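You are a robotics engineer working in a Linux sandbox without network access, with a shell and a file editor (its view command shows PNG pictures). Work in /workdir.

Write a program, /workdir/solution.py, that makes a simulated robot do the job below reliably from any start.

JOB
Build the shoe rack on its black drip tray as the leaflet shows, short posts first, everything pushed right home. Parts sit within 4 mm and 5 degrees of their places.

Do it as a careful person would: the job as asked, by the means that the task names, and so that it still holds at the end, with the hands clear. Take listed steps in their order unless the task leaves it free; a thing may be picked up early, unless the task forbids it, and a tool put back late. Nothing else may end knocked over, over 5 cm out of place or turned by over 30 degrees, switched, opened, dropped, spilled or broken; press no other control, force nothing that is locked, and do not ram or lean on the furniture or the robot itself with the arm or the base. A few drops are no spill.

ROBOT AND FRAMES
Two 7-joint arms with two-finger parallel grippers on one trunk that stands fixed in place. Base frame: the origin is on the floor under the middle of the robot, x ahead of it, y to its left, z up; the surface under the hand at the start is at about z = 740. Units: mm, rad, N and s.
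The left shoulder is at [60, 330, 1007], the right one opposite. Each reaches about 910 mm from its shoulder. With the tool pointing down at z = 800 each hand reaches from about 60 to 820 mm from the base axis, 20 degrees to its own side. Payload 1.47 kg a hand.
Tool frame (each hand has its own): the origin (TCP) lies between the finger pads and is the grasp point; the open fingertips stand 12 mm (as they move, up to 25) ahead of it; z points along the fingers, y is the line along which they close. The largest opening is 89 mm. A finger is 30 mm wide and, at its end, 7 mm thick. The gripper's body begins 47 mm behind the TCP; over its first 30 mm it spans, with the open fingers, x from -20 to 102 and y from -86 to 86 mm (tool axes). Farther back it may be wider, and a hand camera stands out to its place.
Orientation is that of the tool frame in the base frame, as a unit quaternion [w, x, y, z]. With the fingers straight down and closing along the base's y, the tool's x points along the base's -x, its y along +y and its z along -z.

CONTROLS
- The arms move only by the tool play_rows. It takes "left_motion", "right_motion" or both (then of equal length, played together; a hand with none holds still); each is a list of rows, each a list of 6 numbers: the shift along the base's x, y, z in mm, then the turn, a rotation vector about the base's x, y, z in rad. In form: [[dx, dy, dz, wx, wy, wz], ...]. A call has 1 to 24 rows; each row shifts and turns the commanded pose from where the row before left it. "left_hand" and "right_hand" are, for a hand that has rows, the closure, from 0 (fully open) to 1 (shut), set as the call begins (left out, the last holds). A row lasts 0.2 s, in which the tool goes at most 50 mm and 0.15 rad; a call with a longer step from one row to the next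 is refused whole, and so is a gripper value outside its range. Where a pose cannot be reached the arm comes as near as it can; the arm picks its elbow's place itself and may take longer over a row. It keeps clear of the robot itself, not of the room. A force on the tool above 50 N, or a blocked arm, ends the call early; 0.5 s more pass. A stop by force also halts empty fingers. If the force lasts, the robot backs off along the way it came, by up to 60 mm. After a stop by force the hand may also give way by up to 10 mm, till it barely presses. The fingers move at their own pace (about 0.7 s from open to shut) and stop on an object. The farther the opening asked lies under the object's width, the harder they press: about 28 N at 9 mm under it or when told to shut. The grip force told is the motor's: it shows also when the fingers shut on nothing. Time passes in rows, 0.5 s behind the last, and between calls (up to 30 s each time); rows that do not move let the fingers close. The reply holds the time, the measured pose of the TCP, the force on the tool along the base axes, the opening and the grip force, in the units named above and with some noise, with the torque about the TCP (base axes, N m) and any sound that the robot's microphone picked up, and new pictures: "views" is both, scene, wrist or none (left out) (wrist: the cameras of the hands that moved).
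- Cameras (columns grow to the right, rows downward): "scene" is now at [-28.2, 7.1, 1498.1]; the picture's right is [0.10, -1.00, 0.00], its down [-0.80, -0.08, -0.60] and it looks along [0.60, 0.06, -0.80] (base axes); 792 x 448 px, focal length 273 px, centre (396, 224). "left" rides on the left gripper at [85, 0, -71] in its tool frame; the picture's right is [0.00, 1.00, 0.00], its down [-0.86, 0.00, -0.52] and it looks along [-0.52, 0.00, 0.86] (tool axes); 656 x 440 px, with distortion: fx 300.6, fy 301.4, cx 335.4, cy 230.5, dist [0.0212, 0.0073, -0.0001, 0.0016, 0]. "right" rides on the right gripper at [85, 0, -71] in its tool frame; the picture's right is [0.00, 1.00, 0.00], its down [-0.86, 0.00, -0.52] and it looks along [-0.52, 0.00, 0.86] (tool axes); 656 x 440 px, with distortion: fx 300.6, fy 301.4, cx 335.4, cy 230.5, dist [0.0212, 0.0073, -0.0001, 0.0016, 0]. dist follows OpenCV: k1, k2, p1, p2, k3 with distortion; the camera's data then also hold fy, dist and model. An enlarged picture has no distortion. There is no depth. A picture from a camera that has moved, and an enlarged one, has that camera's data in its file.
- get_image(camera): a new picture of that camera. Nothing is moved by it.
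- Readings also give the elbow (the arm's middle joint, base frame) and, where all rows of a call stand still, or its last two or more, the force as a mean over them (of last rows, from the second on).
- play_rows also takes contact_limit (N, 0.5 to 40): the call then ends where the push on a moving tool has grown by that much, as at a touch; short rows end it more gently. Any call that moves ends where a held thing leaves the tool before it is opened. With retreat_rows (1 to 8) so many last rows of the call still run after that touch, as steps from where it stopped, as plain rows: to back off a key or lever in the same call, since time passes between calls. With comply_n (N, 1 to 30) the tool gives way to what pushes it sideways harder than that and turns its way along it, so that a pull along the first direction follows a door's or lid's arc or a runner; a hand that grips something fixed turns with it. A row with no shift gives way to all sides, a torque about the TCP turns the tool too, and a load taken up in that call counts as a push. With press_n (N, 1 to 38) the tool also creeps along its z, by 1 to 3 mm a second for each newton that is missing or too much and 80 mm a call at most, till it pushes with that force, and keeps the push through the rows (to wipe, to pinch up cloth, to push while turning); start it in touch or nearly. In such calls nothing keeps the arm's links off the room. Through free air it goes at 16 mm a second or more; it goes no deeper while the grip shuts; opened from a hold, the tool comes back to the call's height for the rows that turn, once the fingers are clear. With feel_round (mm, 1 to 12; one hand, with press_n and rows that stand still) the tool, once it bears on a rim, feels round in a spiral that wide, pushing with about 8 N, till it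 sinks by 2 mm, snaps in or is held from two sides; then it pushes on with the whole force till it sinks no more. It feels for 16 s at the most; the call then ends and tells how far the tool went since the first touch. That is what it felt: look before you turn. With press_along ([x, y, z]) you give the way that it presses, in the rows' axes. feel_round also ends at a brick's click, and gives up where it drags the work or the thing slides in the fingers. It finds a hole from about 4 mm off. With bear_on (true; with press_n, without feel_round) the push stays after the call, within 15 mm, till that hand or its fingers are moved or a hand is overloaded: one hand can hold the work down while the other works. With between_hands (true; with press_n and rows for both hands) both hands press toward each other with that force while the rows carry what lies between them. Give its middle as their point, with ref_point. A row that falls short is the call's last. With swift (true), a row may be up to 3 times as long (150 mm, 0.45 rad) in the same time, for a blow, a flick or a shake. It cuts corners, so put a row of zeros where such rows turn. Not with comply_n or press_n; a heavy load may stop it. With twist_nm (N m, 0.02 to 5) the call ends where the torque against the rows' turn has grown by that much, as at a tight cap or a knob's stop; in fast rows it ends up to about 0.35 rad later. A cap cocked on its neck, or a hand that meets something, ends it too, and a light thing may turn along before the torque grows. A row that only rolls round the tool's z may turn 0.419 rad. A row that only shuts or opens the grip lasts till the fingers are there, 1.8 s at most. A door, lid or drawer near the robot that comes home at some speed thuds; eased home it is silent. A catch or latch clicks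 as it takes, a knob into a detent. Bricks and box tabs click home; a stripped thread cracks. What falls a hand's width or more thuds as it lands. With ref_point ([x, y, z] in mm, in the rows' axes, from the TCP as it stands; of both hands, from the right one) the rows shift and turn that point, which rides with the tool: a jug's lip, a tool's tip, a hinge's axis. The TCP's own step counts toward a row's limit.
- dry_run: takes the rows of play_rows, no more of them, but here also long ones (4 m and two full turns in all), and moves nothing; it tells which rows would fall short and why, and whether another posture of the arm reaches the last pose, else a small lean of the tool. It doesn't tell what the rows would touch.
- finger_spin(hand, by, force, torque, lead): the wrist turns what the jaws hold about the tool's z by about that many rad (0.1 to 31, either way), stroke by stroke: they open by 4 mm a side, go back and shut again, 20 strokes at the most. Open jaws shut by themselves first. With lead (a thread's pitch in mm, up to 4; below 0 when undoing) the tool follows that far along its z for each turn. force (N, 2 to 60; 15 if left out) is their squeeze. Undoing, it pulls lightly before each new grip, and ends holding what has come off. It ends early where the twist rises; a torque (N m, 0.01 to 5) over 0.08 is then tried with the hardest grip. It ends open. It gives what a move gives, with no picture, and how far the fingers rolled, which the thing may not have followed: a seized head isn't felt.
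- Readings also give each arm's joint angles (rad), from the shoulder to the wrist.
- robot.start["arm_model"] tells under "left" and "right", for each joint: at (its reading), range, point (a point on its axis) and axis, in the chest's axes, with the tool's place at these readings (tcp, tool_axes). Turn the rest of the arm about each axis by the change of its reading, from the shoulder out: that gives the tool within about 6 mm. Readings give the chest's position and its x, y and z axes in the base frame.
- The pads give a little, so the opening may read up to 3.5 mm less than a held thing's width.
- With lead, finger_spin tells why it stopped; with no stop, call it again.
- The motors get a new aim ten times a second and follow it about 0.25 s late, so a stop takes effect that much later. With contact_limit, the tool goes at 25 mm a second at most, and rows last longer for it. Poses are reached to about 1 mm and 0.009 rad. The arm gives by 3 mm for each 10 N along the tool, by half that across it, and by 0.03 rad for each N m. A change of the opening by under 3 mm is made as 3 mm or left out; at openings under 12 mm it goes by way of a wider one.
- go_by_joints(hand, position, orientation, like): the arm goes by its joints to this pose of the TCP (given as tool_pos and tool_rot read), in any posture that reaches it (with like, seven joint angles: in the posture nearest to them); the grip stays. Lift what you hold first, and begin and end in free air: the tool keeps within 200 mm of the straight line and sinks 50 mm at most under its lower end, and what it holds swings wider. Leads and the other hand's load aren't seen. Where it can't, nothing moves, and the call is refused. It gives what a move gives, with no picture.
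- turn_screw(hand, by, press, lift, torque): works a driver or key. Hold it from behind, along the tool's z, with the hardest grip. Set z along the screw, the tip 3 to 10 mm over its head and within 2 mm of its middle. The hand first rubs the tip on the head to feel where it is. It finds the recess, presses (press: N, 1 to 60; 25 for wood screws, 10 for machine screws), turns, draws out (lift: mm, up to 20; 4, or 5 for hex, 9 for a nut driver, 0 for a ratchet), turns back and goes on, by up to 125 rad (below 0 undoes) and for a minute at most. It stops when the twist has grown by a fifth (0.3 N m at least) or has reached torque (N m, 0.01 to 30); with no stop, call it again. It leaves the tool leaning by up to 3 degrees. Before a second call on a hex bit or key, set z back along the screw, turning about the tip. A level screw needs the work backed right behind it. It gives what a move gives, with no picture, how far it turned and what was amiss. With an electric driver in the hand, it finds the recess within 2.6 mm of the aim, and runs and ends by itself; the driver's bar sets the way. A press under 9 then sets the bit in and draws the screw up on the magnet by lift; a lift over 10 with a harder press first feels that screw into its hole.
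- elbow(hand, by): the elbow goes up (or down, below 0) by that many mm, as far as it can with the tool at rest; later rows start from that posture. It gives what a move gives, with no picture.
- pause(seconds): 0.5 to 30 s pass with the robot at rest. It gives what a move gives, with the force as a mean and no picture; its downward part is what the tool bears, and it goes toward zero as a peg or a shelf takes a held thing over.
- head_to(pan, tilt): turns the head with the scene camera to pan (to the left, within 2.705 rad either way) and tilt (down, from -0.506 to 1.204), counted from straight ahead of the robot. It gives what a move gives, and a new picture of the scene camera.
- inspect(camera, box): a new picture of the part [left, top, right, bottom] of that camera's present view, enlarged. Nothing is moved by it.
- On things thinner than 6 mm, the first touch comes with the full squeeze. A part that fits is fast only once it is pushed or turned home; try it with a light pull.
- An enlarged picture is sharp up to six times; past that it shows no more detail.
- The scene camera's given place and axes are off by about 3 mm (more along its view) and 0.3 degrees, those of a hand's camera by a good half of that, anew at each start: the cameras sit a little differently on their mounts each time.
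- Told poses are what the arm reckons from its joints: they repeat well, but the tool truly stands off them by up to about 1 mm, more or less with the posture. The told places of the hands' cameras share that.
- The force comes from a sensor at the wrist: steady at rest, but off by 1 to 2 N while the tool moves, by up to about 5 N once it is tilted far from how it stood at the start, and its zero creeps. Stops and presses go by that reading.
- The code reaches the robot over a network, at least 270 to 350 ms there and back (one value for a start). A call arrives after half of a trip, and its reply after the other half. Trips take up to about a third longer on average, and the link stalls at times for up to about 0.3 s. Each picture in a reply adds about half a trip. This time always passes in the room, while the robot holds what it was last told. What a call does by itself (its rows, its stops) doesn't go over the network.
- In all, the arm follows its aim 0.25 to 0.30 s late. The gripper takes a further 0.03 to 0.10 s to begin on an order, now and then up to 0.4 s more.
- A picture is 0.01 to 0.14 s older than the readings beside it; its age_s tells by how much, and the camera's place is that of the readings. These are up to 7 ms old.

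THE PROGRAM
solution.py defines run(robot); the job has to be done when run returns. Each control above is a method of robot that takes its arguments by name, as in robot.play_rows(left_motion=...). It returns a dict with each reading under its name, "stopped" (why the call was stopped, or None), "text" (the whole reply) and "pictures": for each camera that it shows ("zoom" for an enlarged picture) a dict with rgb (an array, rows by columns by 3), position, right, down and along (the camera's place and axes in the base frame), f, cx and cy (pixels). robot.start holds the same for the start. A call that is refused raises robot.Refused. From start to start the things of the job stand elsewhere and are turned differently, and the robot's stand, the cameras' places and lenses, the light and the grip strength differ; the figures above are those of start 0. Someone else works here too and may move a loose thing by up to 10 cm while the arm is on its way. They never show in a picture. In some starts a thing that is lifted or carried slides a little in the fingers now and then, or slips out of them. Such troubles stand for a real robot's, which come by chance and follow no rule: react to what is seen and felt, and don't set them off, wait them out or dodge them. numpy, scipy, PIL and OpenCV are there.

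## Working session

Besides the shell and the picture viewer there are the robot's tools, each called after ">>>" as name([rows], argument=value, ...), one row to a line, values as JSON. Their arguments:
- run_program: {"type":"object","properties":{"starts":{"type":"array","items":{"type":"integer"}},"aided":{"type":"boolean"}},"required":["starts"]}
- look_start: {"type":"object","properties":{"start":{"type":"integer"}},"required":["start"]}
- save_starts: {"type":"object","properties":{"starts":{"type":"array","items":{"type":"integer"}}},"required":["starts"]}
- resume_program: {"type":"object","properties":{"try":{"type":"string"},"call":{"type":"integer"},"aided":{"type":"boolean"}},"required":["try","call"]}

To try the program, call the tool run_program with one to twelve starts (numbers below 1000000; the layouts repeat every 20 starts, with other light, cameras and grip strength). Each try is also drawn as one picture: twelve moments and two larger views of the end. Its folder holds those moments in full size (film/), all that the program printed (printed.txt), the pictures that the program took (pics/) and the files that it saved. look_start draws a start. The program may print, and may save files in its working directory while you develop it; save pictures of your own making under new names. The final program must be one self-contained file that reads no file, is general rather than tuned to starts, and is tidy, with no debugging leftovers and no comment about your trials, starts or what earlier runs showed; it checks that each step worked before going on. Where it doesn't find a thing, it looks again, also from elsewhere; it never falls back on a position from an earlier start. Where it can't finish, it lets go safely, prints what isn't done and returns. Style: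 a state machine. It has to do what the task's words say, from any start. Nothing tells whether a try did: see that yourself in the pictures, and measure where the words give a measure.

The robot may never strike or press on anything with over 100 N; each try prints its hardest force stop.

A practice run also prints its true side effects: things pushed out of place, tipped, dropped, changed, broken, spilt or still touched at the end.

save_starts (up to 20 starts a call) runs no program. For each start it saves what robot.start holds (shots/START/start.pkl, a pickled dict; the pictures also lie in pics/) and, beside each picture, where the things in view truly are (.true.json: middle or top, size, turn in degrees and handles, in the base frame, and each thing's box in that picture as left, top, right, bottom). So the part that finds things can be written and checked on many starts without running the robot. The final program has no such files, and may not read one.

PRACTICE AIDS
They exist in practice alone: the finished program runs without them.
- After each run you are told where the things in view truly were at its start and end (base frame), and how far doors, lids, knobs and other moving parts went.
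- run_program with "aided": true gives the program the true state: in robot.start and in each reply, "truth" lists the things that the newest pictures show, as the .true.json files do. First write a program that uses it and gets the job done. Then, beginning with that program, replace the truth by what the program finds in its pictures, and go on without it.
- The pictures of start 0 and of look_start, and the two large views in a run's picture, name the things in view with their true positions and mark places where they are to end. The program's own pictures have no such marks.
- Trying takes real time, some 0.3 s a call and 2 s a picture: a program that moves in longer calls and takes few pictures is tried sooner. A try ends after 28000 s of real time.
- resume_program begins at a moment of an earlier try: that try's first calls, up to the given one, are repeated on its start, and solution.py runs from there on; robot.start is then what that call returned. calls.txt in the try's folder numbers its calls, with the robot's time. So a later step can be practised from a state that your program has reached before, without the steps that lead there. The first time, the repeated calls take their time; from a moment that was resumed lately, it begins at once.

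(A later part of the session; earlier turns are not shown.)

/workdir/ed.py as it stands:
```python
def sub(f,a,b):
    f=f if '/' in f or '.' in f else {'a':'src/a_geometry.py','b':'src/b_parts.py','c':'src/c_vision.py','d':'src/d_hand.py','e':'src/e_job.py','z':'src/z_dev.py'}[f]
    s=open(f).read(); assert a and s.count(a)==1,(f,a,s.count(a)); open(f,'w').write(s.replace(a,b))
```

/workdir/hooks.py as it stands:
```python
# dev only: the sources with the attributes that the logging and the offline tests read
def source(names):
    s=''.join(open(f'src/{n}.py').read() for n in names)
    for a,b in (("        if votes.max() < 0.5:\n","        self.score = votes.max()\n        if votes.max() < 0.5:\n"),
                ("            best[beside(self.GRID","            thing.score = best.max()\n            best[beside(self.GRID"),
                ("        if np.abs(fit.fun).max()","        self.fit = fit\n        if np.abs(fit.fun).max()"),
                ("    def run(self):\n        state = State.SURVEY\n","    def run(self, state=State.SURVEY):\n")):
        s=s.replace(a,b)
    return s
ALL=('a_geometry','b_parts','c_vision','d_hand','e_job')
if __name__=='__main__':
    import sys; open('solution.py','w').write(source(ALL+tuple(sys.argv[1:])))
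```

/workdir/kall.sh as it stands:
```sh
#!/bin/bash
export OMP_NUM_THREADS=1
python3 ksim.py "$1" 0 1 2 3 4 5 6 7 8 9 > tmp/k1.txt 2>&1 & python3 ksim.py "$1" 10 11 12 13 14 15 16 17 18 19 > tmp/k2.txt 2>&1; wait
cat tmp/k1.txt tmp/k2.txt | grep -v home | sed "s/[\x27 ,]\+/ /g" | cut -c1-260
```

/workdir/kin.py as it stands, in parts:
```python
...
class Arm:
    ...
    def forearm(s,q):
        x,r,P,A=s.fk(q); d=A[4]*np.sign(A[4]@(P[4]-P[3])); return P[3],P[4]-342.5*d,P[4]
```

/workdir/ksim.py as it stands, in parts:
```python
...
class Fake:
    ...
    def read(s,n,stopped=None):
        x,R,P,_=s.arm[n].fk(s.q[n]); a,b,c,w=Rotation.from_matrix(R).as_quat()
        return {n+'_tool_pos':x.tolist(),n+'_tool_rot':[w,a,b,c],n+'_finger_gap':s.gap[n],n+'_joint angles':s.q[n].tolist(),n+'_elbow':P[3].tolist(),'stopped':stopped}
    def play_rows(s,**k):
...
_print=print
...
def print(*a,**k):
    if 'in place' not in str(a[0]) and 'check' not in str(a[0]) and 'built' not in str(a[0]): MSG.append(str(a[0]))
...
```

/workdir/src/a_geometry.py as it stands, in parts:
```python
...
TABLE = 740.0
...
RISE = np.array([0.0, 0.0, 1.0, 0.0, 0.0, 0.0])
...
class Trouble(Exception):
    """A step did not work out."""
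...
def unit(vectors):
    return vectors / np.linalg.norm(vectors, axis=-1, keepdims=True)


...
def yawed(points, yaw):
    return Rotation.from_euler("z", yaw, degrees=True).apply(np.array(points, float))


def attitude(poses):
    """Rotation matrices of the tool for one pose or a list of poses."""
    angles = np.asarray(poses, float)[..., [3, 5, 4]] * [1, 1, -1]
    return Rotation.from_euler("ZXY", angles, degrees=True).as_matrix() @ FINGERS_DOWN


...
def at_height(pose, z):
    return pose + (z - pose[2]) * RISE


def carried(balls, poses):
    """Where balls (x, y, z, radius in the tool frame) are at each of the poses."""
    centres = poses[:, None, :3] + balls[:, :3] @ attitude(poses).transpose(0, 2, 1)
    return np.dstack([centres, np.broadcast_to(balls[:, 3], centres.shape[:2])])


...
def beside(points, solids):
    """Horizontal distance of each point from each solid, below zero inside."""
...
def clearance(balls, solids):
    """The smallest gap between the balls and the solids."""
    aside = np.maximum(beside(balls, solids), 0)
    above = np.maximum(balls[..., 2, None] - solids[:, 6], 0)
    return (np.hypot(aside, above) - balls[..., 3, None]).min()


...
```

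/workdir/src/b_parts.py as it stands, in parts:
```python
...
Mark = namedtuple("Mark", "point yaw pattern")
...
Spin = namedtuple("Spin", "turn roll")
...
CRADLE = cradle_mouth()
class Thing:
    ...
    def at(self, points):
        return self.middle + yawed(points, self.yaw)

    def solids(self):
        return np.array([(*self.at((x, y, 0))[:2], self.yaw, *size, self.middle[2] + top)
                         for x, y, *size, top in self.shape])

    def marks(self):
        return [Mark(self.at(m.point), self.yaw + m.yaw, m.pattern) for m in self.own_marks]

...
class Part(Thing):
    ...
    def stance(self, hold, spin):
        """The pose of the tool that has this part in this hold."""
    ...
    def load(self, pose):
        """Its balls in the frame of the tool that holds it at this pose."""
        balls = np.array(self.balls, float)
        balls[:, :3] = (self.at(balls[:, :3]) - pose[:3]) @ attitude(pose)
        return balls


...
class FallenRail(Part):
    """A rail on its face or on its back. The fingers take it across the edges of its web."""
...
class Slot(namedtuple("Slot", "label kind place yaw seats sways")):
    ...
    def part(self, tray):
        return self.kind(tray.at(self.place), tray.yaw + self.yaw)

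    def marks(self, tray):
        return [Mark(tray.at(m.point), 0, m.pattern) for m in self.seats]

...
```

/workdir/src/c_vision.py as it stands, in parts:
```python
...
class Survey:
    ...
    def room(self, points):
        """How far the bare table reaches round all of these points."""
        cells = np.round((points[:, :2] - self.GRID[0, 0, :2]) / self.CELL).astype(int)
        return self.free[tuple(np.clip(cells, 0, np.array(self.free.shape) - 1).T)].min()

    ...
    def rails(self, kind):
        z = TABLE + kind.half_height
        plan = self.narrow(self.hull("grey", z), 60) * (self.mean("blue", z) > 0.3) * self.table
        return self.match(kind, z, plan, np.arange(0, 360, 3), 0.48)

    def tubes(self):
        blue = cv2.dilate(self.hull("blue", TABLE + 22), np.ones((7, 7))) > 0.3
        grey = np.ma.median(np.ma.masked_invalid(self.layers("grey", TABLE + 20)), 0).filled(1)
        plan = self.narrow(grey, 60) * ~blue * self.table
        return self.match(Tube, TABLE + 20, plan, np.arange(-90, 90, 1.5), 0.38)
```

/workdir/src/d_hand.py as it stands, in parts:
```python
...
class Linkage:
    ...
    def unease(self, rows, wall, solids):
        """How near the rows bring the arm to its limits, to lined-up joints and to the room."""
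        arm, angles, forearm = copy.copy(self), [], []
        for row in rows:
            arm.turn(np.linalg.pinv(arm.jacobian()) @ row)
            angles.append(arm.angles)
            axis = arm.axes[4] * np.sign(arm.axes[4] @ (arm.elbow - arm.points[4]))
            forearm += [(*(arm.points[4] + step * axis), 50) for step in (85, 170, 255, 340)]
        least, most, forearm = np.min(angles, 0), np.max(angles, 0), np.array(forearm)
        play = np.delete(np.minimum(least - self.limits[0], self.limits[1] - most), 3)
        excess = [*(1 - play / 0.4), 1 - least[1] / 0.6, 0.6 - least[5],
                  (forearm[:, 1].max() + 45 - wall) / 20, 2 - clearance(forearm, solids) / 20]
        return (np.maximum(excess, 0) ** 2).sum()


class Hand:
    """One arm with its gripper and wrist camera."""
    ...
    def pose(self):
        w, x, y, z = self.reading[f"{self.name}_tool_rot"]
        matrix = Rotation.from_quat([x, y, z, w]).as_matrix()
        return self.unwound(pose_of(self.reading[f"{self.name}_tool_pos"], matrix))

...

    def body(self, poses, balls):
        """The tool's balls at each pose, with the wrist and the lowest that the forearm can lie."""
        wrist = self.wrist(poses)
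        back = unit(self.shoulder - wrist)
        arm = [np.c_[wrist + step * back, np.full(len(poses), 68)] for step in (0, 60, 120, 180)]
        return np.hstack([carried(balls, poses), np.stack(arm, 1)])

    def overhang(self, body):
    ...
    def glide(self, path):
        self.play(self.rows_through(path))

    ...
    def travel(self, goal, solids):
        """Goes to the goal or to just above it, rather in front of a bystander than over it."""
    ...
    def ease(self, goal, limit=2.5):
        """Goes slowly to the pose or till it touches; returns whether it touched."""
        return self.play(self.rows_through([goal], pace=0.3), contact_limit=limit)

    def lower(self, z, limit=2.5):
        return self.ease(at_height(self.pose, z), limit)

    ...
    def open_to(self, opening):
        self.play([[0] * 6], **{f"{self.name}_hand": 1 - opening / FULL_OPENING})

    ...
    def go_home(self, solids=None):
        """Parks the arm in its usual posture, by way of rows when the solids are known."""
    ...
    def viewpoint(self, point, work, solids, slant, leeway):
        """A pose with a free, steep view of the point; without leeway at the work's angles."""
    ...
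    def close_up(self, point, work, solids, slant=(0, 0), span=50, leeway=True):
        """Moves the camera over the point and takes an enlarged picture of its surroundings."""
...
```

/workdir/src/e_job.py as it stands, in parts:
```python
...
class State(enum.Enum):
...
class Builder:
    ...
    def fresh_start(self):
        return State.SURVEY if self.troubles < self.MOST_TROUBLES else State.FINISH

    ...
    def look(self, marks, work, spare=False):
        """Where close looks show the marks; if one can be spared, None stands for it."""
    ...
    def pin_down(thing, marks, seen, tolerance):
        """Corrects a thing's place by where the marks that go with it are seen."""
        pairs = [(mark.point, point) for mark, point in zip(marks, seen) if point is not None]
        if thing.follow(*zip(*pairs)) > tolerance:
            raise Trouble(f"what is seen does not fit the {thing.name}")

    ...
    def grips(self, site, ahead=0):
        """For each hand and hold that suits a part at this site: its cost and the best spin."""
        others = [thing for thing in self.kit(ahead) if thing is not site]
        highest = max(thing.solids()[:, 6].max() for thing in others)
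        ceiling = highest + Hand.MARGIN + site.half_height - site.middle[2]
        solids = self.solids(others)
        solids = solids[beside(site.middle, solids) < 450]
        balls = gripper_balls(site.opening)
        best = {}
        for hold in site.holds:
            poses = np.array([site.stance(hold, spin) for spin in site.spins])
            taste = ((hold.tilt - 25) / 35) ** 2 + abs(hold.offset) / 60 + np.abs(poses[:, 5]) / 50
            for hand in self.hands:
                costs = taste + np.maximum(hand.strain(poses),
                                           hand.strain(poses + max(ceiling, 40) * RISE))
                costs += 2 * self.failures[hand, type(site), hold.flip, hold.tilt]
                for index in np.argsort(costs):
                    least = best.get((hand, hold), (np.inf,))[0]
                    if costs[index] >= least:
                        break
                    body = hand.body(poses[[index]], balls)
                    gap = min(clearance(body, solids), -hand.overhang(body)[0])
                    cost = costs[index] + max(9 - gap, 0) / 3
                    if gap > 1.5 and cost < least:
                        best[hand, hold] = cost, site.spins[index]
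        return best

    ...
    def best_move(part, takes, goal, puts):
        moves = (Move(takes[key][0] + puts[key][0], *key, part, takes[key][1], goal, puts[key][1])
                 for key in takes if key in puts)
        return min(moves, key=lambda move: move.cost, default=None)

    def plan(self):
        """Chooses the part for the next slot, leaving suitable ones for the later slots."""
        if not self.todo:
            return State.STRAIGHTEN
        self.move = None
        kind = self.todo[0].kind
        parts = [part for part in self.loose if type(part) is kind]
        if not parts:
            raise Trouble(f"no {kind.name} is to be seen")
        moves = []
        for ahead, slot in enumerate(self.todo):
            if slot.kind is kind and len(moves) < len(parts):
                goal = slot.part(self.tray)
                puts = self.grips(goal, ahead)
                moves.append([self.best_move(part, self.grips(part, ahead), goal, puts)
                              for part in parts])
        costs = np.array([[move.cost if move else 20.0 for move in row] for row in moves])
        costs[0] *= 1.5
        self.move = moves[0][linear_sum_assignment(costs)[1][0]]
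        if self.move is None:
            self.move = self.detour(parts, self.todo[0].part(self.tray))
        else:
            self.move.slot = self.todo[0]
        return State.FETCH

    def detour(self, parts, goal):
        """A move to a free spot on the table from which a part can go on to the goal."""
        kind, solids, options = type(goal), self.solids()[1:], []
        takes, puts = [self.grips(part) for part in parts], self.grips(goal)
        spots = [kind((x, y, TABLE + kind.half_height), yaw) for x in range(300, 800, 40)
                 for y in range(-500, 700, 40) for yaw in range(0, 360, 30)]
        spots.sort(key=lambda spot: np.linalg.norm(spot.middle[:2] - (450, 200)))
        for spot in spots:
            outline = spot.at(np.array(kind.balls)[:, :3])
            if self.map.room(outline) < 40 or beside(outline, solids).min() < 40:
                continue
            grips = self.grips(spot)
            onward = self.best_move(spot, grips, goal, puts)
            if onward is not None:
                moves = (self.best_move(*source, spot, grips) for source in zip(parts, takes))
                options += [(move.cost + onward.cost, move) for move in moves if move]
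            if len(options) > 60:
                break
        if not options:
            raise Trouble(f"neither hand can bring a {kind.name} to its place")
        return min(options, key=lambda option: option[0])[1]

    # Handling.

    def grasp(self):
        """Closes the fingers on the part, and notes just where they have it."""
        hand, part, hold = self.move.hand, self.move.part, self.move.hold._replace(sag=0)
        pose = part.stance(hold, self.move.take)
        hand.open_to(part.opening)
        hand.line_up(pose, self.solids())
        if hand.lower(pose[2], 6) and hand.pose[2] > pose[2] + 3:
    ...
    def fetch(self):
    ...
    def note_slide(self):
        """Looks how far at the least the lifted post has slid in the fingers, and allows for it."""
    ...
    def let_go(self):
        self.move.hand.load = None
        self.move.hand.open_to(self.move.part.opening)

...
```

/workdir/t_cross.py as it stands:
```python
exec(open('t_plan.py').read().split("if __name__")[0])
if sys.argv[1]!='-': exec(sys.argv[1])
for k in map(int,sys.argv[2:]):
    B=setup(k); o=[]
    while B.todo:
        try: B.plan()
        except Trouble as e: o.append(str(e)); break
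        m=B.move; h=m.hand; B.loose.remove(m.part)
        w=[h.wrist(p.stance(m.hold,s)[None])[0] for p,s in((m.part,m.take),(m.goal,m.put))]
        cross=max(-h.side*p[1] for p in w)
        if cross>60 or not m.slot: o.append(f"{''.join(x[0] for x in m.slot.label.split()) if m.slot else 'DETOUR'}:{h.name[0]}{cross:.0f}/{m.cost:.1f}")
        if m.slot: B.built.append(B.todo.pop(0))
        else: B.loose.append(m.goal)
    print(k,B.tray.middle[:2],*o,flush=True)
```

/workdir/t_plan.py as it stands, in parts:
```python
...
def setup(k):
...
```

```bash
cd /workdir && cat > tmp/e62.py <<'EOF'
from ed import sub
sub('d','''            forearm += [(*(arm.points[4] + step * axis), 50) for step in (85, 170, 255, 340)]
''','''            forearm += [(*(arm.points[4] + step * axis), radius)
                        for step, radius in ((85, 55), (170, 65), (255, 80), (340, 80))]
''')
sub('d','''    def body(self, poses, balls):
        """The tool's balls at each pose, with the wrist and the lowest that the forearm can lie."""
        wrist = self.wrist(poses)
        back = unit(self.shoulder - wrist)
        arm = [np.c_[wrist + step * back, np.full(len(poses), 68)] for step in (0, 60, 120, 180)]
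        return np.hstack([carried(balls, poses), np.stack(arm, 1)])
''','''    def forearm(self, poses):
        """Balls for the wrist at each pose, and for the lowest that the forearm can lie."""
        wrist = self.wrist(poses)
        back = unit(self.shoulder - wrist)
        return np.stack([np.c_[wrist + step * back, np.full(len(poses), 68)]
                         for step in range(0, 301, 60)], 1)

    def body(self, poses, balls):
        return np.hstack([carried(balls, poses), self.forearm(poses)])
''')
sub('e','''        solids = solids[beside(site.middle, solids) < 450]
''','''        solids = solids[beside(site.middle, solids) < 550]
''')
sub('e','''                    cost = costs[index] + max(9 - gap, 0) / 3
''','''                    elbow_room = clearance(hand.forearm(poses[[index]]), solids)
                    cost = costs[index] + max(9 - gap, 0) / 3 + max(80 - elbow_room, 0) / 20
''')
EOF
python3 -c "exec(open('tmp/e62.py').read())"; time ./kall.sh - | sed 's/lim.*fore/fore/; s/reset.*rows//' | cut -c1-230
```

```text
0 wall 83(1) fore 100  2404 ( l 1 [ grasp lower ] 7 [344 167 1029 331 464 1199]) leaf 39( l 5 look ) pulls [] []
1 wall 69(1) fore 95  2397 ( r 17 [ look fake_sight ] 7 [335 -263 1051 206 -459 1300]) leaf 37( r 0 fake_sight ) pulls [ r0:40/0 ] []
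2 wall 112(1) fore 52  2448 ( l 17 [ look fake_sight ] 3 [377 -224 977 265 71 1110]) leaf 35( l 4 look ) pulls [ l4:40/34 ] []
3 wall 69(1) fore 78  2373 ( l 2 [ grasp lower ] 7 [302 168 1012 335 463 1182]) leaf 79( l 4 look ) pulls [] []
4 wall 78(1) fore 91  2435 ( l 1 [ grasp lower ] 7 [405 203 1028 342 522 1134]) leaf 123( l 14 rise ) pulls [] []
5 wall 96(1) fore 74  2486 ( l 1 [ grasp lower ] 7 [434 256 1004 325 571 1080]) leaf 52( r 8 look ) pulls [] []
6 wall 126(1) fore 67  2429 ( l 0 [ fake_sight travel ] 3 [509 250 983 358 555 1017]) leaf 70( l 5 rise ) pulls [] []
7 wall 160(2) fore 83  2315 ( l 1 [ grasp lower ] 7 [374 225 1006 325 546 1116]) leaf 40( l 5 look ) pulls [] []
8 wall 75(1) fore 90  2412 ( l 1 [ grasp lower ] 7 [355 187 1029 328 491 1183]) leaf 33( l 1 set_down ) pulls [] []
9 wall 109(1) fore 74  2236 ( l 3 [ grasp lower ] 7 [384 141 1008 373 454 1149]) leaf 68( l 5 look ) pulls [] []
10 wall 69(1) fore 102  2512 ( l 5 [ locate fake_sight ] 1 [617 28 1044 407 298 1040]) leaf 40( l 5 rise ) pulls [ l4:80/43 ] []
11 wall 74(1) fore 108  2410 ( r 12 [ grasp lower ] 5 [376 -12 1046 395 -330 1171]) leaf 36( l 4 look ) pulls [] []
12 wall 69(1) fore 73  1972 ( l 1 [ grasp lower ] 7 [422 169 1006 371 485 1129]) leaf 73( r 4 look ) pulls [] [] plan: neither hand can bring a side rail to its pl plan: neither hand can bring a side rail to
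13 wall 71(1) fore 109  2238 ( r 17 [ look fake_sight ] 2 [558 -23 1224 406 -297 1087]) leaf 53( l 4 look ) pulls [ l4:40/24 ] []
14 wall 69(1) fore 77  2385 ( l 1 [ grasp lower ] 7 [320 84 1014 357 360 1214]) leaf 65( r 16 rise ) pulls [] []
15 wall 79(1) fore 92  2399 ( l 1 [ grasp lower ] 7 [360 209 1028 318 520 1167]) leaf 71( l 4 look ) pulls [] []
16 wall 121(1) fore 37  2429 ( l 15 [ look fake_sight ] 7 [463 -85 1076 376 232 1171]) leaf 49( l 5 look ) pulls [] []
17 wall 69(1) fore 99  2527 ( r 15 [ grasp lower ] 7 [362 -255 1019 278 -532 1202]) leaf 38( l 0 fake_sight ) pulls [ l4:130/160 ] []
18 wall 119(1) fore 79  2305 ( l 1 [ grasp lower ] 7 [351 227 1007 315 541 1136]) leaf 61( l 5 look ) pulls [] []
19 wall 69(1) fore 132  2442 ( r 3 [ set_down lower ] 7 [418 -22 1006 409 -337 1142]) leaf 41( l 4 look ) pulls [] []
real	6m31.315s
user	12m35.006s
sys	0m0.264s
```

```bash
cd /workdir && cat > tmp/e63.py <<'EOF'
from ed import sub
sub('d','''    def forearm(self, poses):''','''    def forearm(self, poses, length=180):''')
sub('d','''range(0, 301, 60)], 1)''','''range(0, length + 1, 60)], 1)''')
sub('e','''hand.forearm(poses[[index]]), solids)''','''hand.forearm(poses[[index]], 300), solids)''')
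EOF
python3 -c "exec(open('tmp/e63.py').read())"; cat > t_cross2.py <<'EOF'
exec(open('t_plan.py').read().split("if __name__")[0])
for k in map(int,sys.argv[1:]):
    B=setup(k)
    while B.todo:
        B.plan(); m=B.move; h=m.hand
        if m.slot and m.slot.kind is Tube:
            t=B.grips(m.part); p=B.grips(m.goal); o=[]
            for g in B.hands:
                q=B.best_move(m.part,{a:v for a,v in t.items() if a[0] is g},m.goal,p)
                o.append(q and f"{g.name[0]} {t[g,q.hold][0]:.1f}+{p[g,q.hold][0]:.1f} room {clearance(g.forearm(m.part.stance(q.hold,q.take)[None],300),B.solids()):.0f}")
            print(k,m.slot.label,h.name,m.part.middle[:2].round(),o)
        B.loose.remove(m.part)
        if m.slot: B.built.append(B.todo.pop(0))
        else: B.loose.append(m.goal)
EOF
export OMP_NUM_THREADS=1; python3 t_cross2.py 2 12 > tmp/k1.txt 2>&1 & python3 t_cross2.py 16 7 > tmp/k2.txt 2>&1; wait; cat tmp/k1.txt tmp/k2.txt
```

```text
2 lower far tube right [ 481. -112.] ['l 1.2+0.4 room 82', 'r 1.5+0.0 room 113']
2 lower middle tube right [ 464. -151.] ['l 1.2+0.4 room 90', 'r 1.4+0.0 room 134']
2 lower near tube right [ 446. -191.] ['l 1.2+0.4 room 94', 'r 1.4+0.0 room 160']
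2 upper far tube right [ 429. -230.] ['l 3.5+0.3 room 50', 'r 1.4+0.0 room 138']
2 upper middle tube right [ 411. -269.] ['l 2.1+0.4 room 85', 'r 1.3+0.0 room 156']
2 upper near tube left [ 394. -308.] ['l 0.3+0.4 room 106', 'r 1.0+0.2 room 173']
12 lower far tube right [ 676. -277.] [None, 'r 1.2+0.7 room 120']
12 lower middle tube right [ 689. -318.] [None, 'r 1.2+0.4 room 136']
12 lower near tube right [ 742. -481.] [None, 'r 1.2+0.2 room 148']
Traceback (most recent call last):
  File "/workdir/t_cross2.py", line 5, in <module>
    B.plan(); m=B.move; h=m.hand
    ~~~~~~^^
  File "<string>", line 1176, in plan
  File "<string>", line 1200, in detour
Trouble: neither hand can bring a side rail to its place
16 lower far tube right [ 495. -369.] [None, 'r 1.2+0.4 room 142']
16 lower middle tube right [ 489. -326.] [None, 'r 1.2+0.1 room 139']
16 lower near tube right [ 483. -284.] ['l 4.2+0.3 room 85', 'r 1.2+0.1 room 137']
16 upper far tube left [ 465. -156.] ['l 1.5+0.2 room 93', 'r 1.2+0.6 room 141']
16 upper middle tube right [ 477. -241.] ['l 3.1+0.3 room 134', 'r 1.2+0.2 room 136']
16 upper near tube right [ 471. -199.] ['l 0.5+0.3 room 133', 'r 0.0+0.1 room 138']
7 lower far tube right [ 636. -329.] [None, 'r 1.2+1.5 room 136']
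7 lower middle tube right [ 640. -286.] [None, 'r 1.2+0.5 room 136']
7 lower near tube right [ 658. -115.] ['l 2.2+0.3 room 63', 'r 1.3+0.3 room 114']
7 upper far tube right [ 645. -243.] [None, 'r 1.2+2.4 room 136']
7 upper middle tube right [ 649. -201.] ['l 3.5+1.2 room 97', 'r 1.2+0.9 room 138']
7 upper near tube right [ 654. -158.] ['l 1.6+1.1 room 67', 'r 0.2+0.3 room 115']
```

```bash
cd /workdir && cat > tmp/e64.py <<'EOF'
from ed import sub
sub('e','''                costs += 2 * self.failures[hand, type(site), hold.flip, hold.tilt]
''','''                costs += max(-hand.side * site.middle[1], 0) / 150
                costs += 2 * self.failures[hand, type(site), hold.flip, hold.tilt]
''')
EOF
python3 -c "exec(open('tmp/e64.py').read())"; cat > tmp/t1.py <<'EOF'
exec(open('t_plan.py').read().split("if __name__")[0])
B=setup(12)
while B.todo:
    try: B.plan()
    except Trouble as e: break
    m=B.move
    if type(m.part) is Rail: print(m.slot and m.slot.label,m.hand.name,m.part.middle,round(m.part.yaw),m.hold,m.goal.middle,m.goal.yaw,round(m.cost,1))
    B.loose.remove(m.part)
    if m.slot: B.built.append(B.todo.pop(0))
    else: B.loose.append(m.goal)
if B.todo:
    f=lambda g:[(k[0].name[0],*k[1][:3],round(float(v[0]),1)) for k,v in g.items()]
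    for p in B.loose:
        if type(p) is Rail: print(p.middle,p.yaw,f(B.grips(p)))
    print(B.todo[0].label,f(B.grips(B.todo[0].part(B.tray))))
EOF
python3 tmp/t1.py
```

```text
None left [558.83194176 516.49715683 762.        ] -219 Hold(flip=180, tilt=37, offset=0, sag=0) [ 580. -220.  762.] 180.0 2.7
lower right rail right [ 580. -220.  762.] 180 Hold(flip=0, tilt=25, offset=0, sag=0) [ 678.373753   -148.78072556  816.        ] 3.0 2.1
lower left rail left [630.7644882  389.49383291 762.        ] -177 Hold(flip=180, tilt=12, offset=0, sag=0) [661.626247   170.78072556 816.        ] 183.0 0.9
None left [630.84295226 318.49725872 762.        ] -178 Hold(flip=180, tilt=37, offset=0, sag=0) [ 580. -220.  762.] 180.0 3.2
upper right rail right [ 580. -220.  762.] 180 Hold(flip=0, tilt=12, offset=60, sag=0) [ 678.373753   -148.78072556  970.        ] 3.0 6.1
[654.68609587 250.48903823 762.        ] -176.0 []
upper left rail [('l', 0, -12, 0, 2.6), ('l', 0, -12, -60, 4.6), ('l', 0, -12, 60, 3.6), ('l', 0, 0, 0, 3.0), ('l', 0, 0, 60, 3.0), ('l', 0, 12, 60, 3.6), ('l', 180, -12, -60, 3.2), ('l', 180, 0, 0, 1.6), ('l', 180, 0, -60, 1.6), ('l', 180, 12, 0, 0.2), ('l', 180, 12, -60, 1.2), ('l', 180, 12, 60, 2.2), ('l', 180, 25, 0, 0.1), ('l', 180, 25, -60, 1.1), ('r', 180, 25, -60, 3.6), ('l', 180, 25, 60, 1.1), ('l', 180, 37, 0, 0.2), ('r', 180, 37, 0, 2.7), ('l', 180, 37, 60, 1.2)]
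```

```bash
cd /workdir && cat > tmp/e65.py <<'EOF'
from ed import sub
s=open('src/e_job.py').read()
a=s.index('    def plan(self):'); b=s.index('    # Handling.')
new='''    def plan(self):
        """Chooses the part for the next slot, leaving suitable ones for the later slots."""
        if not self.todo:
            return State.STRAIGHTEN
        self.move = None
        kind, goal = self.todo[0].kind, self.todo[0].part(self.tray)
        for part in self.loose:
            if kind is Rail and type(part) is FallenRail:
                grips = self.grips(part)
                self.move = self.best_move(part, grips, part, grips)
                if self.move is not None:
                    return State.FETCH
        parts = [part for part in self.loose if type(part) is kind]
        aheads = [ahead for ahead, slot in enumerate(self.todo) if slot.kind is kind][:len(parts)]
        costs = np.array([self.effort(parts, ahead) for ahead in aheads])

        def total(index):
            later = np.delete(costs[1:], index, axis=1)
            return 1.5 * costs[0, index] + later[linear_sum_assignment(later)].sum()

        for index in sorted(range(len(parts)), key=total):
            part, takes, puts = parts[index], self.grips(parts[index]), self.grips(goal)
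            self.move = self.best_move(part, takes, goal, puts)
            if self.move is not None:
                self.move.slot = self.todo[0]
            self.move = self.move or self.detour(part, takes, goal, puts)
            if self.move is not None:
                return State.FETCH
        raise Trouble(f"no {kind.name} is to be seen that a hand can bring to its place")

    def effort(self, parts, ahead):
        """What it would cost to bring each part to a slot that lies so far ahead."""
        goal, costs = self.todo[ahead].part(self.tray), []
        puts = self.grips(goal, ahead)
        for part in parts:
            takes = self.grips(part, ahead)
            move = self.best_move(part, takes, goal, puts)
            costs.append(move.cost if move else 20 + min(takes.values(), default=[40])[0])
        return costs

    def detour(self, part, takes, goal, puts):
        """A move to a free spot on the table from which the part can go on to the goal."""
        kind, solids, options = type(part), self.solids()[1:], []
        spots = [kind((x, y, TABLE + kind.half_height), yaw) for x in range(300, 800, 40)
                 for y in range(-500, 700, 40) for yaw in range(0, 360, 30)]
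        spots.sort(key=lambda spot: np.linalg.norm(spot.middle[:2] - (450, 200)))
        for spot in spots if takes and puts else ():
            outline = spot.at(np.array(kind.balls)[:, :3])
            if self.map.room(outline) < 40 or beside(outline, solids).min() < 40:
                continue
            grips = self.grips(spot)
            move = self.best_move(part, takes, spot, grips)
            onward = self.best_move(spot, grips, goal, puts)
            if move and onward:
                options.append((move.cost + onward.cost, move))
            if len(options) > 25:
                break
        return min(options, key=lambda option: option[0], default=(0, None))[1]

'''
open('src/e_job.py','w').write(s[:a]+new+s[b:])
EOF
python3 -c "exec(open('tmp/e65.py').read())"; sed -i 's/if cross>60 or not m.slot/if cross>60 or not m.slot or m.cost>5/' t_cross.py; time (OMP_NUM_THREADS=1 python3 t_cross.py - 0 1 2 3 4 5 6 7 8 9 > tmp/k1.txt & OMP_NUM_THREADS=1 python3 t_cross.py - 10 11 12 13 14 15 16 17 18 19 > tmp/k2.txt; wait); cat tmp/k1.txt tmp/k2.txt
```

```text
0 [579.  95.]
1 [535.   3.] lrr:l75/3.7 urr:l79/1.2
2 [485. 169.] lnt:r113/3.3 unt:r62/1.6
3 [531.   7.] lrr:l88/3.7 urr:l92/2.2
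4 [617.  64.] lrr:l41/5.2 urr:l42/5.5
5 [687. 124.] lrr:l-14/6.9 DETOUR:l-42/1.2
6 [592. 162.]
7 [658. 167.]
8 [635.  88.]
9 [645.  98.]
10 [675.   4.] DETOUR:l-457/4.1 lrr:l90/2.2 DETOUR:l-295/6.2 urr:l96/2.8
11 [590.  40.] urr:l63/5.5
12 [670.  11.] DETOUR:l161/5.3 DETOUR:l161/3.2 urr:r-161/6.1
13 [530.  42.]
14 [551.  53.]
15 [582. 102.]
16 [586.  95.]
17 [499.  63.]
18 [610. 160.]
19 [554.  10.] lrr:l103/2.5 urr:l113/1.6
real	2m24.823s
user	4m39.230s
sys	0m0.104s
```

```bash
cd /workdir && cat > tmp/e66.py <<'EOF'
from ed import sub
sub('d','''    def close_up(self, point, work, solids, slant=(0, 0), span=50, leeway=True):
        """Moves the camera over the point and takes an enlarged picture of its surroundings."""
        self.travel(self.viewpoint(point, work, solids, slant, leeway), solids)
        local''','''    def close_up(self, point, work, solids, slant=(0, 0), span=50, leeway=True):
        self.travel(self.viewpoint(point, work, solids, slant, leeway), solids)
        return self.zoom(point, span)

    def zoom(self, point, span):
        """An enlarged picture of the point's surroundings."""
        local''')
sub('d','''    def steer(self, path''','''    def turn_to(self, pose):
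        """Turns the tool on the spot about one axis, by a quarter turn at the most."""
        turn = Rotation.from_matrix(attitude(pose) @ attitude(self.pose).T).as_rotvec()
        self.play([[0, 0, 0, *turn / 14]] * 14)

    def steer(self, path''')
sub('d','''    def rise(self, solids):''','''    def take_over(self, other, part, width):
        """Closes on a part that the other hand holds; that one lets go."""
        self.open_to(0)
        if abs(self.opening - width) > 3:
            self.open_to(60)
            raise Trouble(f"the {self.name} hand did not get hold of the {part.name}")
        self.load, other.load = part.load(self.pose), None
        other.open_to(60)

    def rise(self, solids):''')
sub('e','''    PUT_BACK = "put_back"
''','''    STAND_UP = "stand_up"
    PUT_BACK = "put_back"
''')
sub('e','''                state = self.recover(state)

    def recover(self, failed):
        """The state to go on with after trouble."""
        self.troubles += 1
        move = self.move
        if move is not None:
            self.failures[move.hand, type(move.part), move.hold.flip, move.hold.tilt] += 1
            if move.hand.load is not None:
                return State.SET_ASIDE if failed is State.PUT_BACK else State.PUT_BACK
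''','''                state = self.recover(state, trouble)

    def recover(self, failed, trouble):
        """The state to go on with after trouble."""
        self.troubles += 1
        move = self.move
        if move is not None:
            self.failures[move.hand, type(move.part), move.hold.flip, move.hold.tilt] += 1
            if failed is State.FETCH and isinstance(trouble, Unseen):
                self.doubted.append(move.part.middle)
            if move.hand.load is not None and failed is not State.PUT_BACK:
                return State.PUT_BACK
        if any(hand.load is not None for hand in self.hands):
            return State.SET_ASIDE
''')
sub('e','''        self.built, self.loose, self.bystanders = [], [], []
''','''        self.built, self.loose, self.bystanders = [], [], []
        self.doubted = []       # places where a close look did not show what the map did
''')
sub('e','''        for kind, parts in ((Rail, self.map.rails()), (Tube, self.map.tubes())):
''','''        rails = [rail for rail in self.map.rails(Rail)
                 if all(np.linalg.norm(rail.middle - place) > 15 for place in self.doubted)]
        rails += [rail for rail in self.map.rails(FallenRail) if all(map(rail.apart_from, rails))]
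        for kind, parts in ((Rail, rails), (Tube, self.map.tubes())):
''')
sub('e','''        seen = self.look(part.marks(), part.stance(move.hold, move.take))
        self.pin_down(part, part.marks(), seen, 2.5)
''','''        if part.marks():
            seen = self.look(part.marks(), part.stance(move.hold, move.take))
            self.pin_down(part, part.marks(), seen, 2.5)
''')
sub('e','''            self.note_slide()
        return State.AIM
''','''            self.note_slide()
        return State.STAND_UP if isinstance(part, FallenRail) else State.AIM
''')
sub('e','''    def put_back(self):''','''    def stand_up(self):
        """The other hand takes the fallen rail by one end, turns it upright and gives it back."""
        hand, solids = self.move.hand, self.solids()
        helper = self.hands[hand is self.hands[0]]
        rail = FallenRail((380, 110 * hand.side, 1150), -90 * hand.side)
        meeting = rail.stance(self.move.hold, Spin(0, 0))
        standby = meeting + (0, 160 * hand.side, 0, 0, 0, 0)
        level = np.r_[rail.at((106, 0, 0)), -rail.yaw, 90, 0]

        def roll(angle):
            helper.turn_to(level)
            helper.turn_to(np.r_[level[:5], angle])

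        def uprightness(angle):
            roll(angle)
            mouth = rail.at((0, 0, 14))
            picture = hand.zoom(mouth, 45)
            return max(picture.votes(Mark(mouth, rail.yaw + flip, CRADLE), 12, 0.3).max()
                       for flip in (0, 180))

        self.doubted.clear()
        hand.travel(standby, solids)
        helper.travel(level, solids)
        try:
            if hand.ease(meeting):
                raise Trouble("the rail met the other hand")
            helper.take_over(hand, rail, 44)
            hand.glide([meeting + 60 * RISE, np.r_[rail.at((-38, 0, 70)), rail.yaw, 30, 0]])
            roll(max((90, -90), key=uprightness))
            hand.glide([meeting + 60 * RISE])
            hand.lower(meeting[2], 6)
            hand.take_over(helper, rail, rail.width)
        finally:
            hand.glide([at_height(standby, hand.pose[2])])
            helper.turn_to(level)
            helper.go_home(solids)
        return State.PUT_BACK

    def put_back(self):''')
sub('e','''        try:
            self.move.hand.lower(TABLE, 3)
        finally:
            self.let_go()
        return self.fresh_start()
''','''        hand = next(hand for hand in self.hands if hand.load is not None)
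        try:
            hand.lower(TABLE, 3)
        finally:
            hand.load = None
            hand.open_to(hand.opening + 12)
        return self.fresh_start()
''')
EOF
python3 -c "exec(open('tmp/e66.py').read())"; cat > t_stand.py <<'EOF'
import sys; A=sys.argv[1:]; sys.argv=['x']
exec(open('ksim.py').read().split("if __name__")[0] if False else open('ksim.py').read().rsplit("if __name__",1)[0])
class Pic:
    def votes(s,*a): return np.random.rand(2)
Hand.zoom=lambda *a: Pic()
def take(s,o,part,w): s.load,o.load=part.load(s.pose),None; s.robot.gap[s.name]=w; s.reading[s.name+'_finger_gap']=w; o.open_to(60)
Hand.take_over=take
_play=Hand.play
def play(s,rows,**o):
    r=_play(s,rows,**o); _print(' ',s.name,traceback.extract_stack()[-2].name,len(rows),s.pose.round(),s.robot.q[s.name].round(2),s.reading[s.name+'_elbow'][1]//1) if V2 else None; return r
Hand.play=play
for k,spot in ((int(A[0]),(472,439,757)),(int(A[0]),(450,-520,757))):
    V2=False
    B=setup(k); r=Fake(B.hands[0].robot.start); r.B=B
    for h in B.hands: h.robot=r; h.reading.update(r.read(h.name))
    for h in B.hands: h.go_home()
    B.built=B.todo[:14]; B.todo=B.todo[14:]; B.loose=[FallenRail(spot,8)]
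    B.plan(); _print(B.move.hand.name,B.move.hold,B.move.take); B.fetch(); V2=True; B.stand_up(); V2=False; B.put_back(); _print({a:b for a,b in r.stat.items()})
EOF
python3 t_stand.py 3 2>&1 | cut -c1-330
```

```text
/workdir/t_stand.py:10: UserWarning: Gimbal lock detected. Setting third angle to zero since it is not possible to uniquely determine all angles.
  r=_play(s,rows,**o); _print(' ',s.name,traceback.extract_stack()[-2].name,len(rows),s.pose.round(),s.robot.q[s.name].round(2),s.reading[s.name+'_elbow'][1]//1) if V2 else None; return r
<string>:736: UserWarning: Gimbal lock detected. Setting third angle to zero since it is not possible to uniquely determine all angles.
left Hold(flip=0, tilt=25, offset=0, sag=0) Spin(turn=0, roll=0)
  left glide 7 [ 469.  438. 1013.    8.   25.    0.] [-2.16  1.02  2.17  2.44 -1.03  1.12  0.62] 549.0
  left glide 17 [ 380.  273. 1164.  -90.   25.    0.] [-1.65  1.11  2.38  1.98 -0.42  1.69 -0.76] 577.0
  right glide 30 [ 380.    4. 1150.   90.   90.    0.] [-1.04  1.8   1.85  2.52 -1.19  0.36 -0.28] -554.0
  left ease 16 [ 380.  113. 1164.  -90.   25.    0.] [-1.43  0.85  2.35  2.   -0.34  1.41 -0.58] 519.0
  left open_to 1 [ 380.  113. 1164.  -90.   25.    0.] [-1.43  0.85  2.35  2.   -0.34  1.41 -0.58] 519.0
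  left glide 3 [ 380.  148. 1220.  -90.   30.    0.] [-1.45  0.91  2.39  1.87 -0.31  1.52 -0.61] 531.0
  right turn_to 14 [ 380.    4. 1150.   90.   90.    0.] [-1.04  1.8   1.85  2.52 -1.19  0.36 -0.28] -554.0
  right turn_to 14 [ 380.    4. 1150.   -0.   -0.   90.] [-1.13  1.54  1.85  2.6  -0.66  0.14  0.92] -574.0
  right turn_to 14 [ 380.    4. 1150.   90.   90.   -0.] [-1.04  1.81  1.85  2.52 -1.2   0.37 -0.27] -552.0
  right turn_to 14 [ 380.    4. 1150.   94.   86.  -90.] [-0.96  2.02  1.91  2.5  -1.38  0.57 -1.75] -524.0
  right turn_to 14 [ 380.    4. 1150.   90.   90.   -0.] [-1.03  1.82  1.85  2.52 -1.21  0.38 -0.26] -551.0
  right turn_to 14 [ 380.    4. 1150.   95.   85.  -90.] [-0.96  2.03  1.92  2.5  -1.39  0.58 -1.75] -523.0
  left glide 2 [ 380.  113. 1224.  -90.   25.    0.] [-1.37  0.77  2.36  1.78 -0.3   1.55 -0.58] 495.0
  left ease 6 [ 380.  113. 1164.  -90.   25.    0.] [-1.43  0.86  2.35  2.   -0.35  1.41 -0.58] 519.0
  right open_to 1 [ 380.    4. 1150.   95.   85.  -90.] [-0.96  2.03  1.92  2.5  -1.39  0.58 -1.75] -523.0
  left glide 5 [ 380.  273. 1164.  -90.   25.    0.] [-1.65  1.11  2.38  1.98 -0.42  1.69 -0.76] 577.0
  right turn_to 14 [ 380.    4. 1150.   90.   90.   -0.] [-1.03  1.84  1.85  2.52 -1.23  0.39 -0.25] -549.0
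  right open_to 1 [ 380.    4. 1150.   90.   90.   -0.] [-1.03  1.84  1.85  2.52 -1.23  0.39 -0.25] -549.0
  right glide 30 [ 400. -480. 1120.   -0.   10.   -0.] [-2.04  1.07  2.35  2.03 -0.79  1.75  0.34] -561.0
{'wall': np.float64(80.11012410230865), 'lim': np.float64(0.030278867913071217), 'j6': np.float64(0.14220705363533595), 'short': [], 'fore': np.float64(80.58789300215261), 'rows': 277, 'up': np.float64(0.06251545778012302), 'el': 3, 'limat': ('r', 2, 14), 'wallat': 1, 'leaf': np.float64(349.7009706435996), 'leafat': ('l', 14, 's
right Hold(flip=0, tilt=25, offset=0, sag=0) Spin(turn=0, roll=0)
  right glide 7 [ 447. -520. 1023.    8.   25.   -0.] [-2.07  1.44  2.14  2.3  -1.16  1.46  0.2 ] -603.0
  right glide 15 [ 380. -273. 1164.   90.   25.   -0.] [-1.44  1.29  2.43  1.96 -0.59  1.82 -0.57] -594.0
  left glide 30 [ 380.   -4. 1150.  -90.   90.   -0.] [-1.12  1.56  1.84  2.59 -0.72  0.16 -0.6 ] 572.0
  right ease 16 [ 380. -113. 1164.   90.   25.   -0.] [-1.19  1.06  2.33  1.98 -0.57  1.53 -0.38] -536.0
  right open_to 1 [ 380. -113. 1164.   90.   25.   -0.] [-1.19  1.06  2.33  1.98 -0.57  1.53 -0.38] -536.0
  right glide 3 [ 380. -148. 1220.   90.   30.   -0.] [-1.21  1.09  2.41  1.85 -0.52  1.62 -0.41] -544.0
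  left turn_to 14 [ 380.   -4. 1150.  -90.   90.   -0.] [-1.12  1.56  1.84  2.59 -0.72  0.16 -0.6 ] 572.0
  left turn_to 14 [ 380.   -4. 1150.   -2.  178.   90.] [-1.03  1.84  1.85  2.52 -1.23  0.39 -1.82] 549.0
  left turn_to 14 [ 380.   -4. 1150.  -90.   90.    0.] [-1.12  1.56  1.84  2.59 -0.75  0.16 -0.58] 571.0
  left turn_to 14 [ 380.   -4. 1150.  -87.   87.  -90.] [-1.18  1.41  1.95  2.63 -0.04  0.09  0.45] 576.0
  left turn_to 14 [ 380.   -4. 1150.  -90.   90.   -0.] [-1.12  1.57  1.84  2.58 -0.75  0.16 -0.58] 571.0
  left turn_to 14 [ 380.   -4. 1150.  -16.  164.   90.] [-1.02  1.85  1.86  2.52 -1.24  0.4  -1.82] 547.0
  right glide 2 [ 380. -113. 1224.   90.   25.   -0.] [-1.13  0.95  2.36  1.76 -0.51  1.65 -0.4 ] -510.0
  right ease 6 [ 380. -113. 1164.   90.   25.   -0.] [-1.19  1.06  2.33  1.98 -0.57  1.53 -0.38] -536.0
  left open_to 1 [ 380.   -4. 1150.  -16.  164.   90.] [-1.02  1.85  1.86  2.52 -1.24  0.4  -1.82] 547.0
  right glide 5 [ 380. -273. 1164.   90.   25.   -0.] [-1.44  1.29  2.43  1.96 -0.59  1.82 -0.57] -594.0
  left turn_to 14 [ 380.   -4. 1150.  -90.   90.    0.] [-1.12  1.57  1.84  2.58 -0.78  0.17 -0.56] 571.0
  left open_to 1 [ 380.   -4. 1150.  -90.   90.    0.] [-1.12  1.57  1.84  2.58 -0.78  0.17 -0.56] 571.0
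  left glide 30 [ 400.  480. 1120.    0.   10.    0.] [-2.33  0.85  2.37  2.06 -0.58  1.56  0.14] 496.0
{'wall': np.float64(82.22200227748499), 'lim': np.float64(0.21023325708553253), 'j6': np.float64(0.09067264353501124), 'short': [], 'fore': np.float64(93.9136782932382), 'rows': 274, 'up': np.float64(0.3499023458989856), 'limat': ('l', 2, 14), 'wallat': 1, 'leaf': np.float64(263.5349432060377), 'leafat': ('r', 14, 'ease'), 'dq':
```

```bash
cd /workdir && cat > t_stand2.py <<'EOF'
import sys,warnings; warnings.simplefilter('ignore'); A=sys.argv[1:]; sys.argv=['x']
import hooks
_src=hooks.source
import re
hooks.source=lambda n: re.sub(r"FallenRail\(\(\d+, \d+ \* hand.side, \d+\)","FallenRail((MX, MY * hand.side, MZ)",_src(n))
exec(open('t_stand.py').read().split("exec(")[0].split('\n')[0].split(';')[0]); exec(open('ksim.py').read().rsplit("if __name__",1)[0])
class Pic:
    def votes(s,*a): return np.random.rand(2)
Hand.zoom=lambda *a: Pic()
def take(s,o,part,w): s.load,o.load=part.load(s.pose),None; s.robot.gap[s.name]=w; s.reading[s.name+'_finger_gap']=w; o.open_to(60)
Hand.take_over=take
for MX,MY,MZ in eval(A[0]):
  o=[]
  for spot in ((472,439,757),(450,-520,757)):
    B=setup(3); r=Fake(B.hands[0].robot.start); r.B=B
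    for h in B.hands: h.robot=r; h.reading.update(r.read(h.name))
    for h in B.hands: h.go_home()
    B.built=B.todo[:14]; B.todo=B.todo[14:]; B.loose=[FallenRail(spot,8)]
    B.plan(); B.fetch(); r.stat.update(wall=1e9,lim=9,j6=9,fore=1e9,dq=0); B.stand_up(); st=r.stat
    o.append('wall %.0f lim %.2f%s j6 %.2f fore %.0f dq %.2f %s'%(st['wall'],st['lim'],st['limat'][:2],st['j6'],st['fore'],st['dq'],str(st['short'][:1])[:30]))
  _print(MX,MY,MZ,*o,sep=' | ',flush=True)
EOF
export OMP_NUM_THREADS=1; python3 t_stand2.py "[(x,y,1150) for x in (380,450,520) for y in (160,260)]" > tmp/k1.txt 2>&1 & python3 t_stand2.py "[(x,y,z) for x in (450,520) for y,z in ((110,1150),(210,1130),(310,1130))]" > tmp/k2.txt 2>&1; wait; cat tmp/k1.txt tmp/k2.txt
```

```text
380 | 160 | 1150 | wall 85 lim 0.18('r', 2) j6 0.11 fore 53 dq 0.18 [] | wall 85 lim 0.33('l', 2) j6 -0.04 fore 68 dq 0.12 []
380 | 260 | 1150 | wall 83 lim 0.21('r', 2) j6 -0.16 fore 7 dq 0.20 [] | wall 83 lim 0.36('l', 2) j6 -0.18 fore 35 dq 0.12 []
450 | 160 | 1150 | wall 89 lim 0.04('r', 2) j6 0.22 fore 37 dq 0.18 [] | wall 85 lim 0.20('l', 2) j6 0.11 fore 62 dq 0.11 []
450 | 260 | 1150 | wall 83 lim 0.38('r', 2) j6 -0.04 fore 11 dq 0.20 [] | wall 80 lim 0.29('l', 2) j6 0.00 fore 26 dq 0.13 []
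520 | 160 | 1150 | wall 87 lim 0.08('r', 2) j6 0.28 fore 43 dq 0.17 [] | wall 85 lim 0.14('l', 2) j6 0.27 fore 70 dq 0.13 []
520 | 260 | 1150 | wall 88 lim 0.38('r', 2) j6 0.13 fore 19 dq 0.21 [] | wall 88 lim 0.21('l', 2) j6 0.16 fore 29 dq 0.15 []
450 | 110 | 1150 | wall 93 lim 0.03('r', 2) j6 0.24 fore 64 dq 0.16 [] | wall 82 lim 0.15('l', 2) j6 0.22 fore 84 dq 0.12 []
450 | 210 | 1130 | wall 83 lim 0.26('r', 2) j6 0.01 fore 4 dq 0.19 [] | wall 80 lim 0.21('l', 2) j6 0.03 fore 23 dq 0.11 []
450 | 310 | 1130 | wall 83 lim 0.56('r', 1) j6 -0.10 fore 12 dq 0.22 [] | wall 94 lim 0.38('l', 2) j6 -0.09 fore 9 dq 0.13 []
520 | 110 | 1150 | wall 93 lim 0.08('r', 2) j6 0.36 fore 73 dq 0.17 [] | wall 82 lim 0.12('l', 2) j6 0.35 fore 98 dq 0.12 []
520 | 210 | 1130 | wall 85 lim 0.28('r', 2) j6 0.17 fore 14 dq 0.18 [] | wall 94 lim 0.16('l', 2) j6 0.18 fore 36 dq 0.12 []
520 | 310 | 1130 | wall 82 lim 0.39('r', 1) j6 0.07 fore 20 dq 0.21 [] | wall 172 lim 0.38('l', 2) j6 0.08 fore 20 dq 0.14 []
```

```bash
cd /workdir && cat > tmp/e67.py <<'EOF'
from ed import sub
sub('e','''        standby = meeting + (0, 160 * hand.side, 0, 0, 0, 0)
        level = np.r_[rail.at((106, 0, 0)), -rail.yaw, 90, 0]
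''','''        standby = meeting - (*yawed((160, 0, 0), rail.yaw), 0, 0, 0)
        level = np.r_[rail.at((106, 0, 0)), rail.yaw + 180, 90, 0]
''')
EOF
python3 -c "exec(open('tmp/e67.py').read())"; sed -i 's/\\d+\\)","FallenRail((MX, MY \* hand.side, MZ)"/\\d+\\), -\\d+","FallenRail((MX, MY * hand.side, MZ), -MH"/; s/for MX,MY,MZ in/for MX,MY,MZ,MH in/; s/_print(MX,MY,MZ,/_print(f"{MX} {MY} {MZ} {MH}",/' t_stand2.py; grep -n MH t_stand2.py | cut -c1-200; export OMP_NUM_THREADS=1; python3 t_stand2.py "[(x,y,z,h) for x,y,z in ((340,110,1170),(380,60,1170),(340,170,1170)) for h in (45,60,75)]" > tmp/k1.txt 2>&1 & python3 t_stand2.py "[(x,y,z,h) for x,y,z in ((400,120,1200),(300,110,1150),(400,170,1200)) for h in (45,60,75)]" > tmp/k2.txt 2>&1; wait; cat tmp/k1.txt tmp/k2.txt
```

```text
5:hooks.source=lambda n: re.sub(r"FallenRail\(\(\d+, \d+ \* hand.side, \d+\), -\d+","FallenRail((MX, MY * hand.side, MZ), -MH",_src(n))
12:for MX,MY,MZ,MH in eval(A[0]):
21:  _print(f"{MX} {MY} {MZ} {MH}",*o,sep=' | ',flush=True)
340 110 1170 45 | wall 95 lim 0.10('l', 3) j6 0.73 fore 65 dq 0.15 [] | wall 95 lim 0.11('r', 3) j6 0.94 fore 115 dq 0.13 []
340 110 1170 60 | wall 89 lim 0.04('r', 2) j6 0.73 fore 76 dq 0.15 [] | wall 90 lim 0.18('l', 2) j6 0.77 fore 110 dq 0.13 []
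340 110 1170 75 | wall 81 lim 0.04('r', 2) j6 0.46 fore 88 dq 0.15 [] | wall 82 lim 0.12('l', 2) j6 0.46 fore 108 dq 0.14 []
380 60 1170 45 | wall 96 lim 0.05('r', 2) j6 0.73 fore 87 dq 0.16 [] | wall 100 lim 0.22('r', 3) j6 0.98 fore 132 dq 0.13 []
380 60 1170 60 | wall 96 lim 0.04('r', 2) j6 0.73 fore 119 dq 0.16 [] | wall 89 lim 0.27('l', 2) j6 0.86 fore 157 dq 0.13 []
380 60 1170 75 | wall 85 lim 0.04('r', 2) j6 0.66 fore 120 dq 0.16 [] | wall 83 lim 0.23('l', 2) j6 0.64 fore 145 dq 0.12 []
340 170 1170 45 | wall 99 lim 0.07('r', 2) j6 0.72 fore 14 dq 0.15 [] | wall 84 lim 0.13('r', 3) j6 0.95 fore 68 dq 0.15 []
340 170 1170 60 | wall 91 lim 0.11('r', 2) j6 0.72 fore 44 dq 0.16 [] | wall 85 lim 0.10('l', 2) j6 0.74 fore 64 dq 0.14 []
340 170 1170 75 | wall 81 lim 0.04('r', 2) j6 0.33 fore 49 dq 0.17 [] | wall 81 lim 0.10('l', 2) j6 0.32 fore 70 dq 0.14 []
400 120 1200 45 | wall 96 lim 0.22('r', 2) j6 0.73 fore 67 dq 0.15 [] | wall 90 lim 0.24('r', 3) j6 1.02 fore 119 dq 0.13 []
400 120 1200 60 | wall 90 lim 0.13('r', 2) j6 0.73 fore 98 dq 0.15 [] | wall 87 lim 0.23('l', 2) j6 0.87 fore 133 dq 0.13 []
400 120 1200 75 | wall 78 lim 0.08('r', 2) j6 0.57 fore 97 dq 0.15 [] | wall 89 lim 0.20('l', 2) j6 0.57 fore 127 dq 0.12 []
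300 110 1150 45 | wall 89 lim 0.01('l', 3) j6 0.73 fore 51 dq 0.17 [] | wall 90 lim 0.02('r', 3) j6 0.90 fore 89 dq 0.13 []
300 110 1150 60 | wall 82 lim 0.03('r', 2) j6 0.73 fore 64 dq 0.16 [] | wall 86 lim 0.12('l', 2) j6 0.71 fore 91 dq 0.15 []
300 110 1150 75 | wall 84 lim 0.01('r', 2) j6 0.37 fore 87 dq 0.17 [] | wall 89 lim 0.17('l', 2) j6 0.37 fore 106 dq 0.14 []
400 170 1200 45 | wall 99 lim 0.25('l', 3) j6 0.72 fore 44 dq 0.14 [] | wall 90 lim 0.25('r', 3) j6 1.02 fore 98 dq 0.14 []
400 170 1200 60 | wall 94 lim 0.07('r', 2) j6 0.72 fore 50 dq 0.15 [] | wall 88 lim 0.22('l', 2) j6 0.84 fore 99 dq 0.13 []
400 170 1200 75 | wall 83 lim 0.02('r', 2) j6 0.52 fore 54 dq 0.17 [] | wall 81 lim 0.14('l', 2) j6 0.48 fore 89 dq 0.14 []
```

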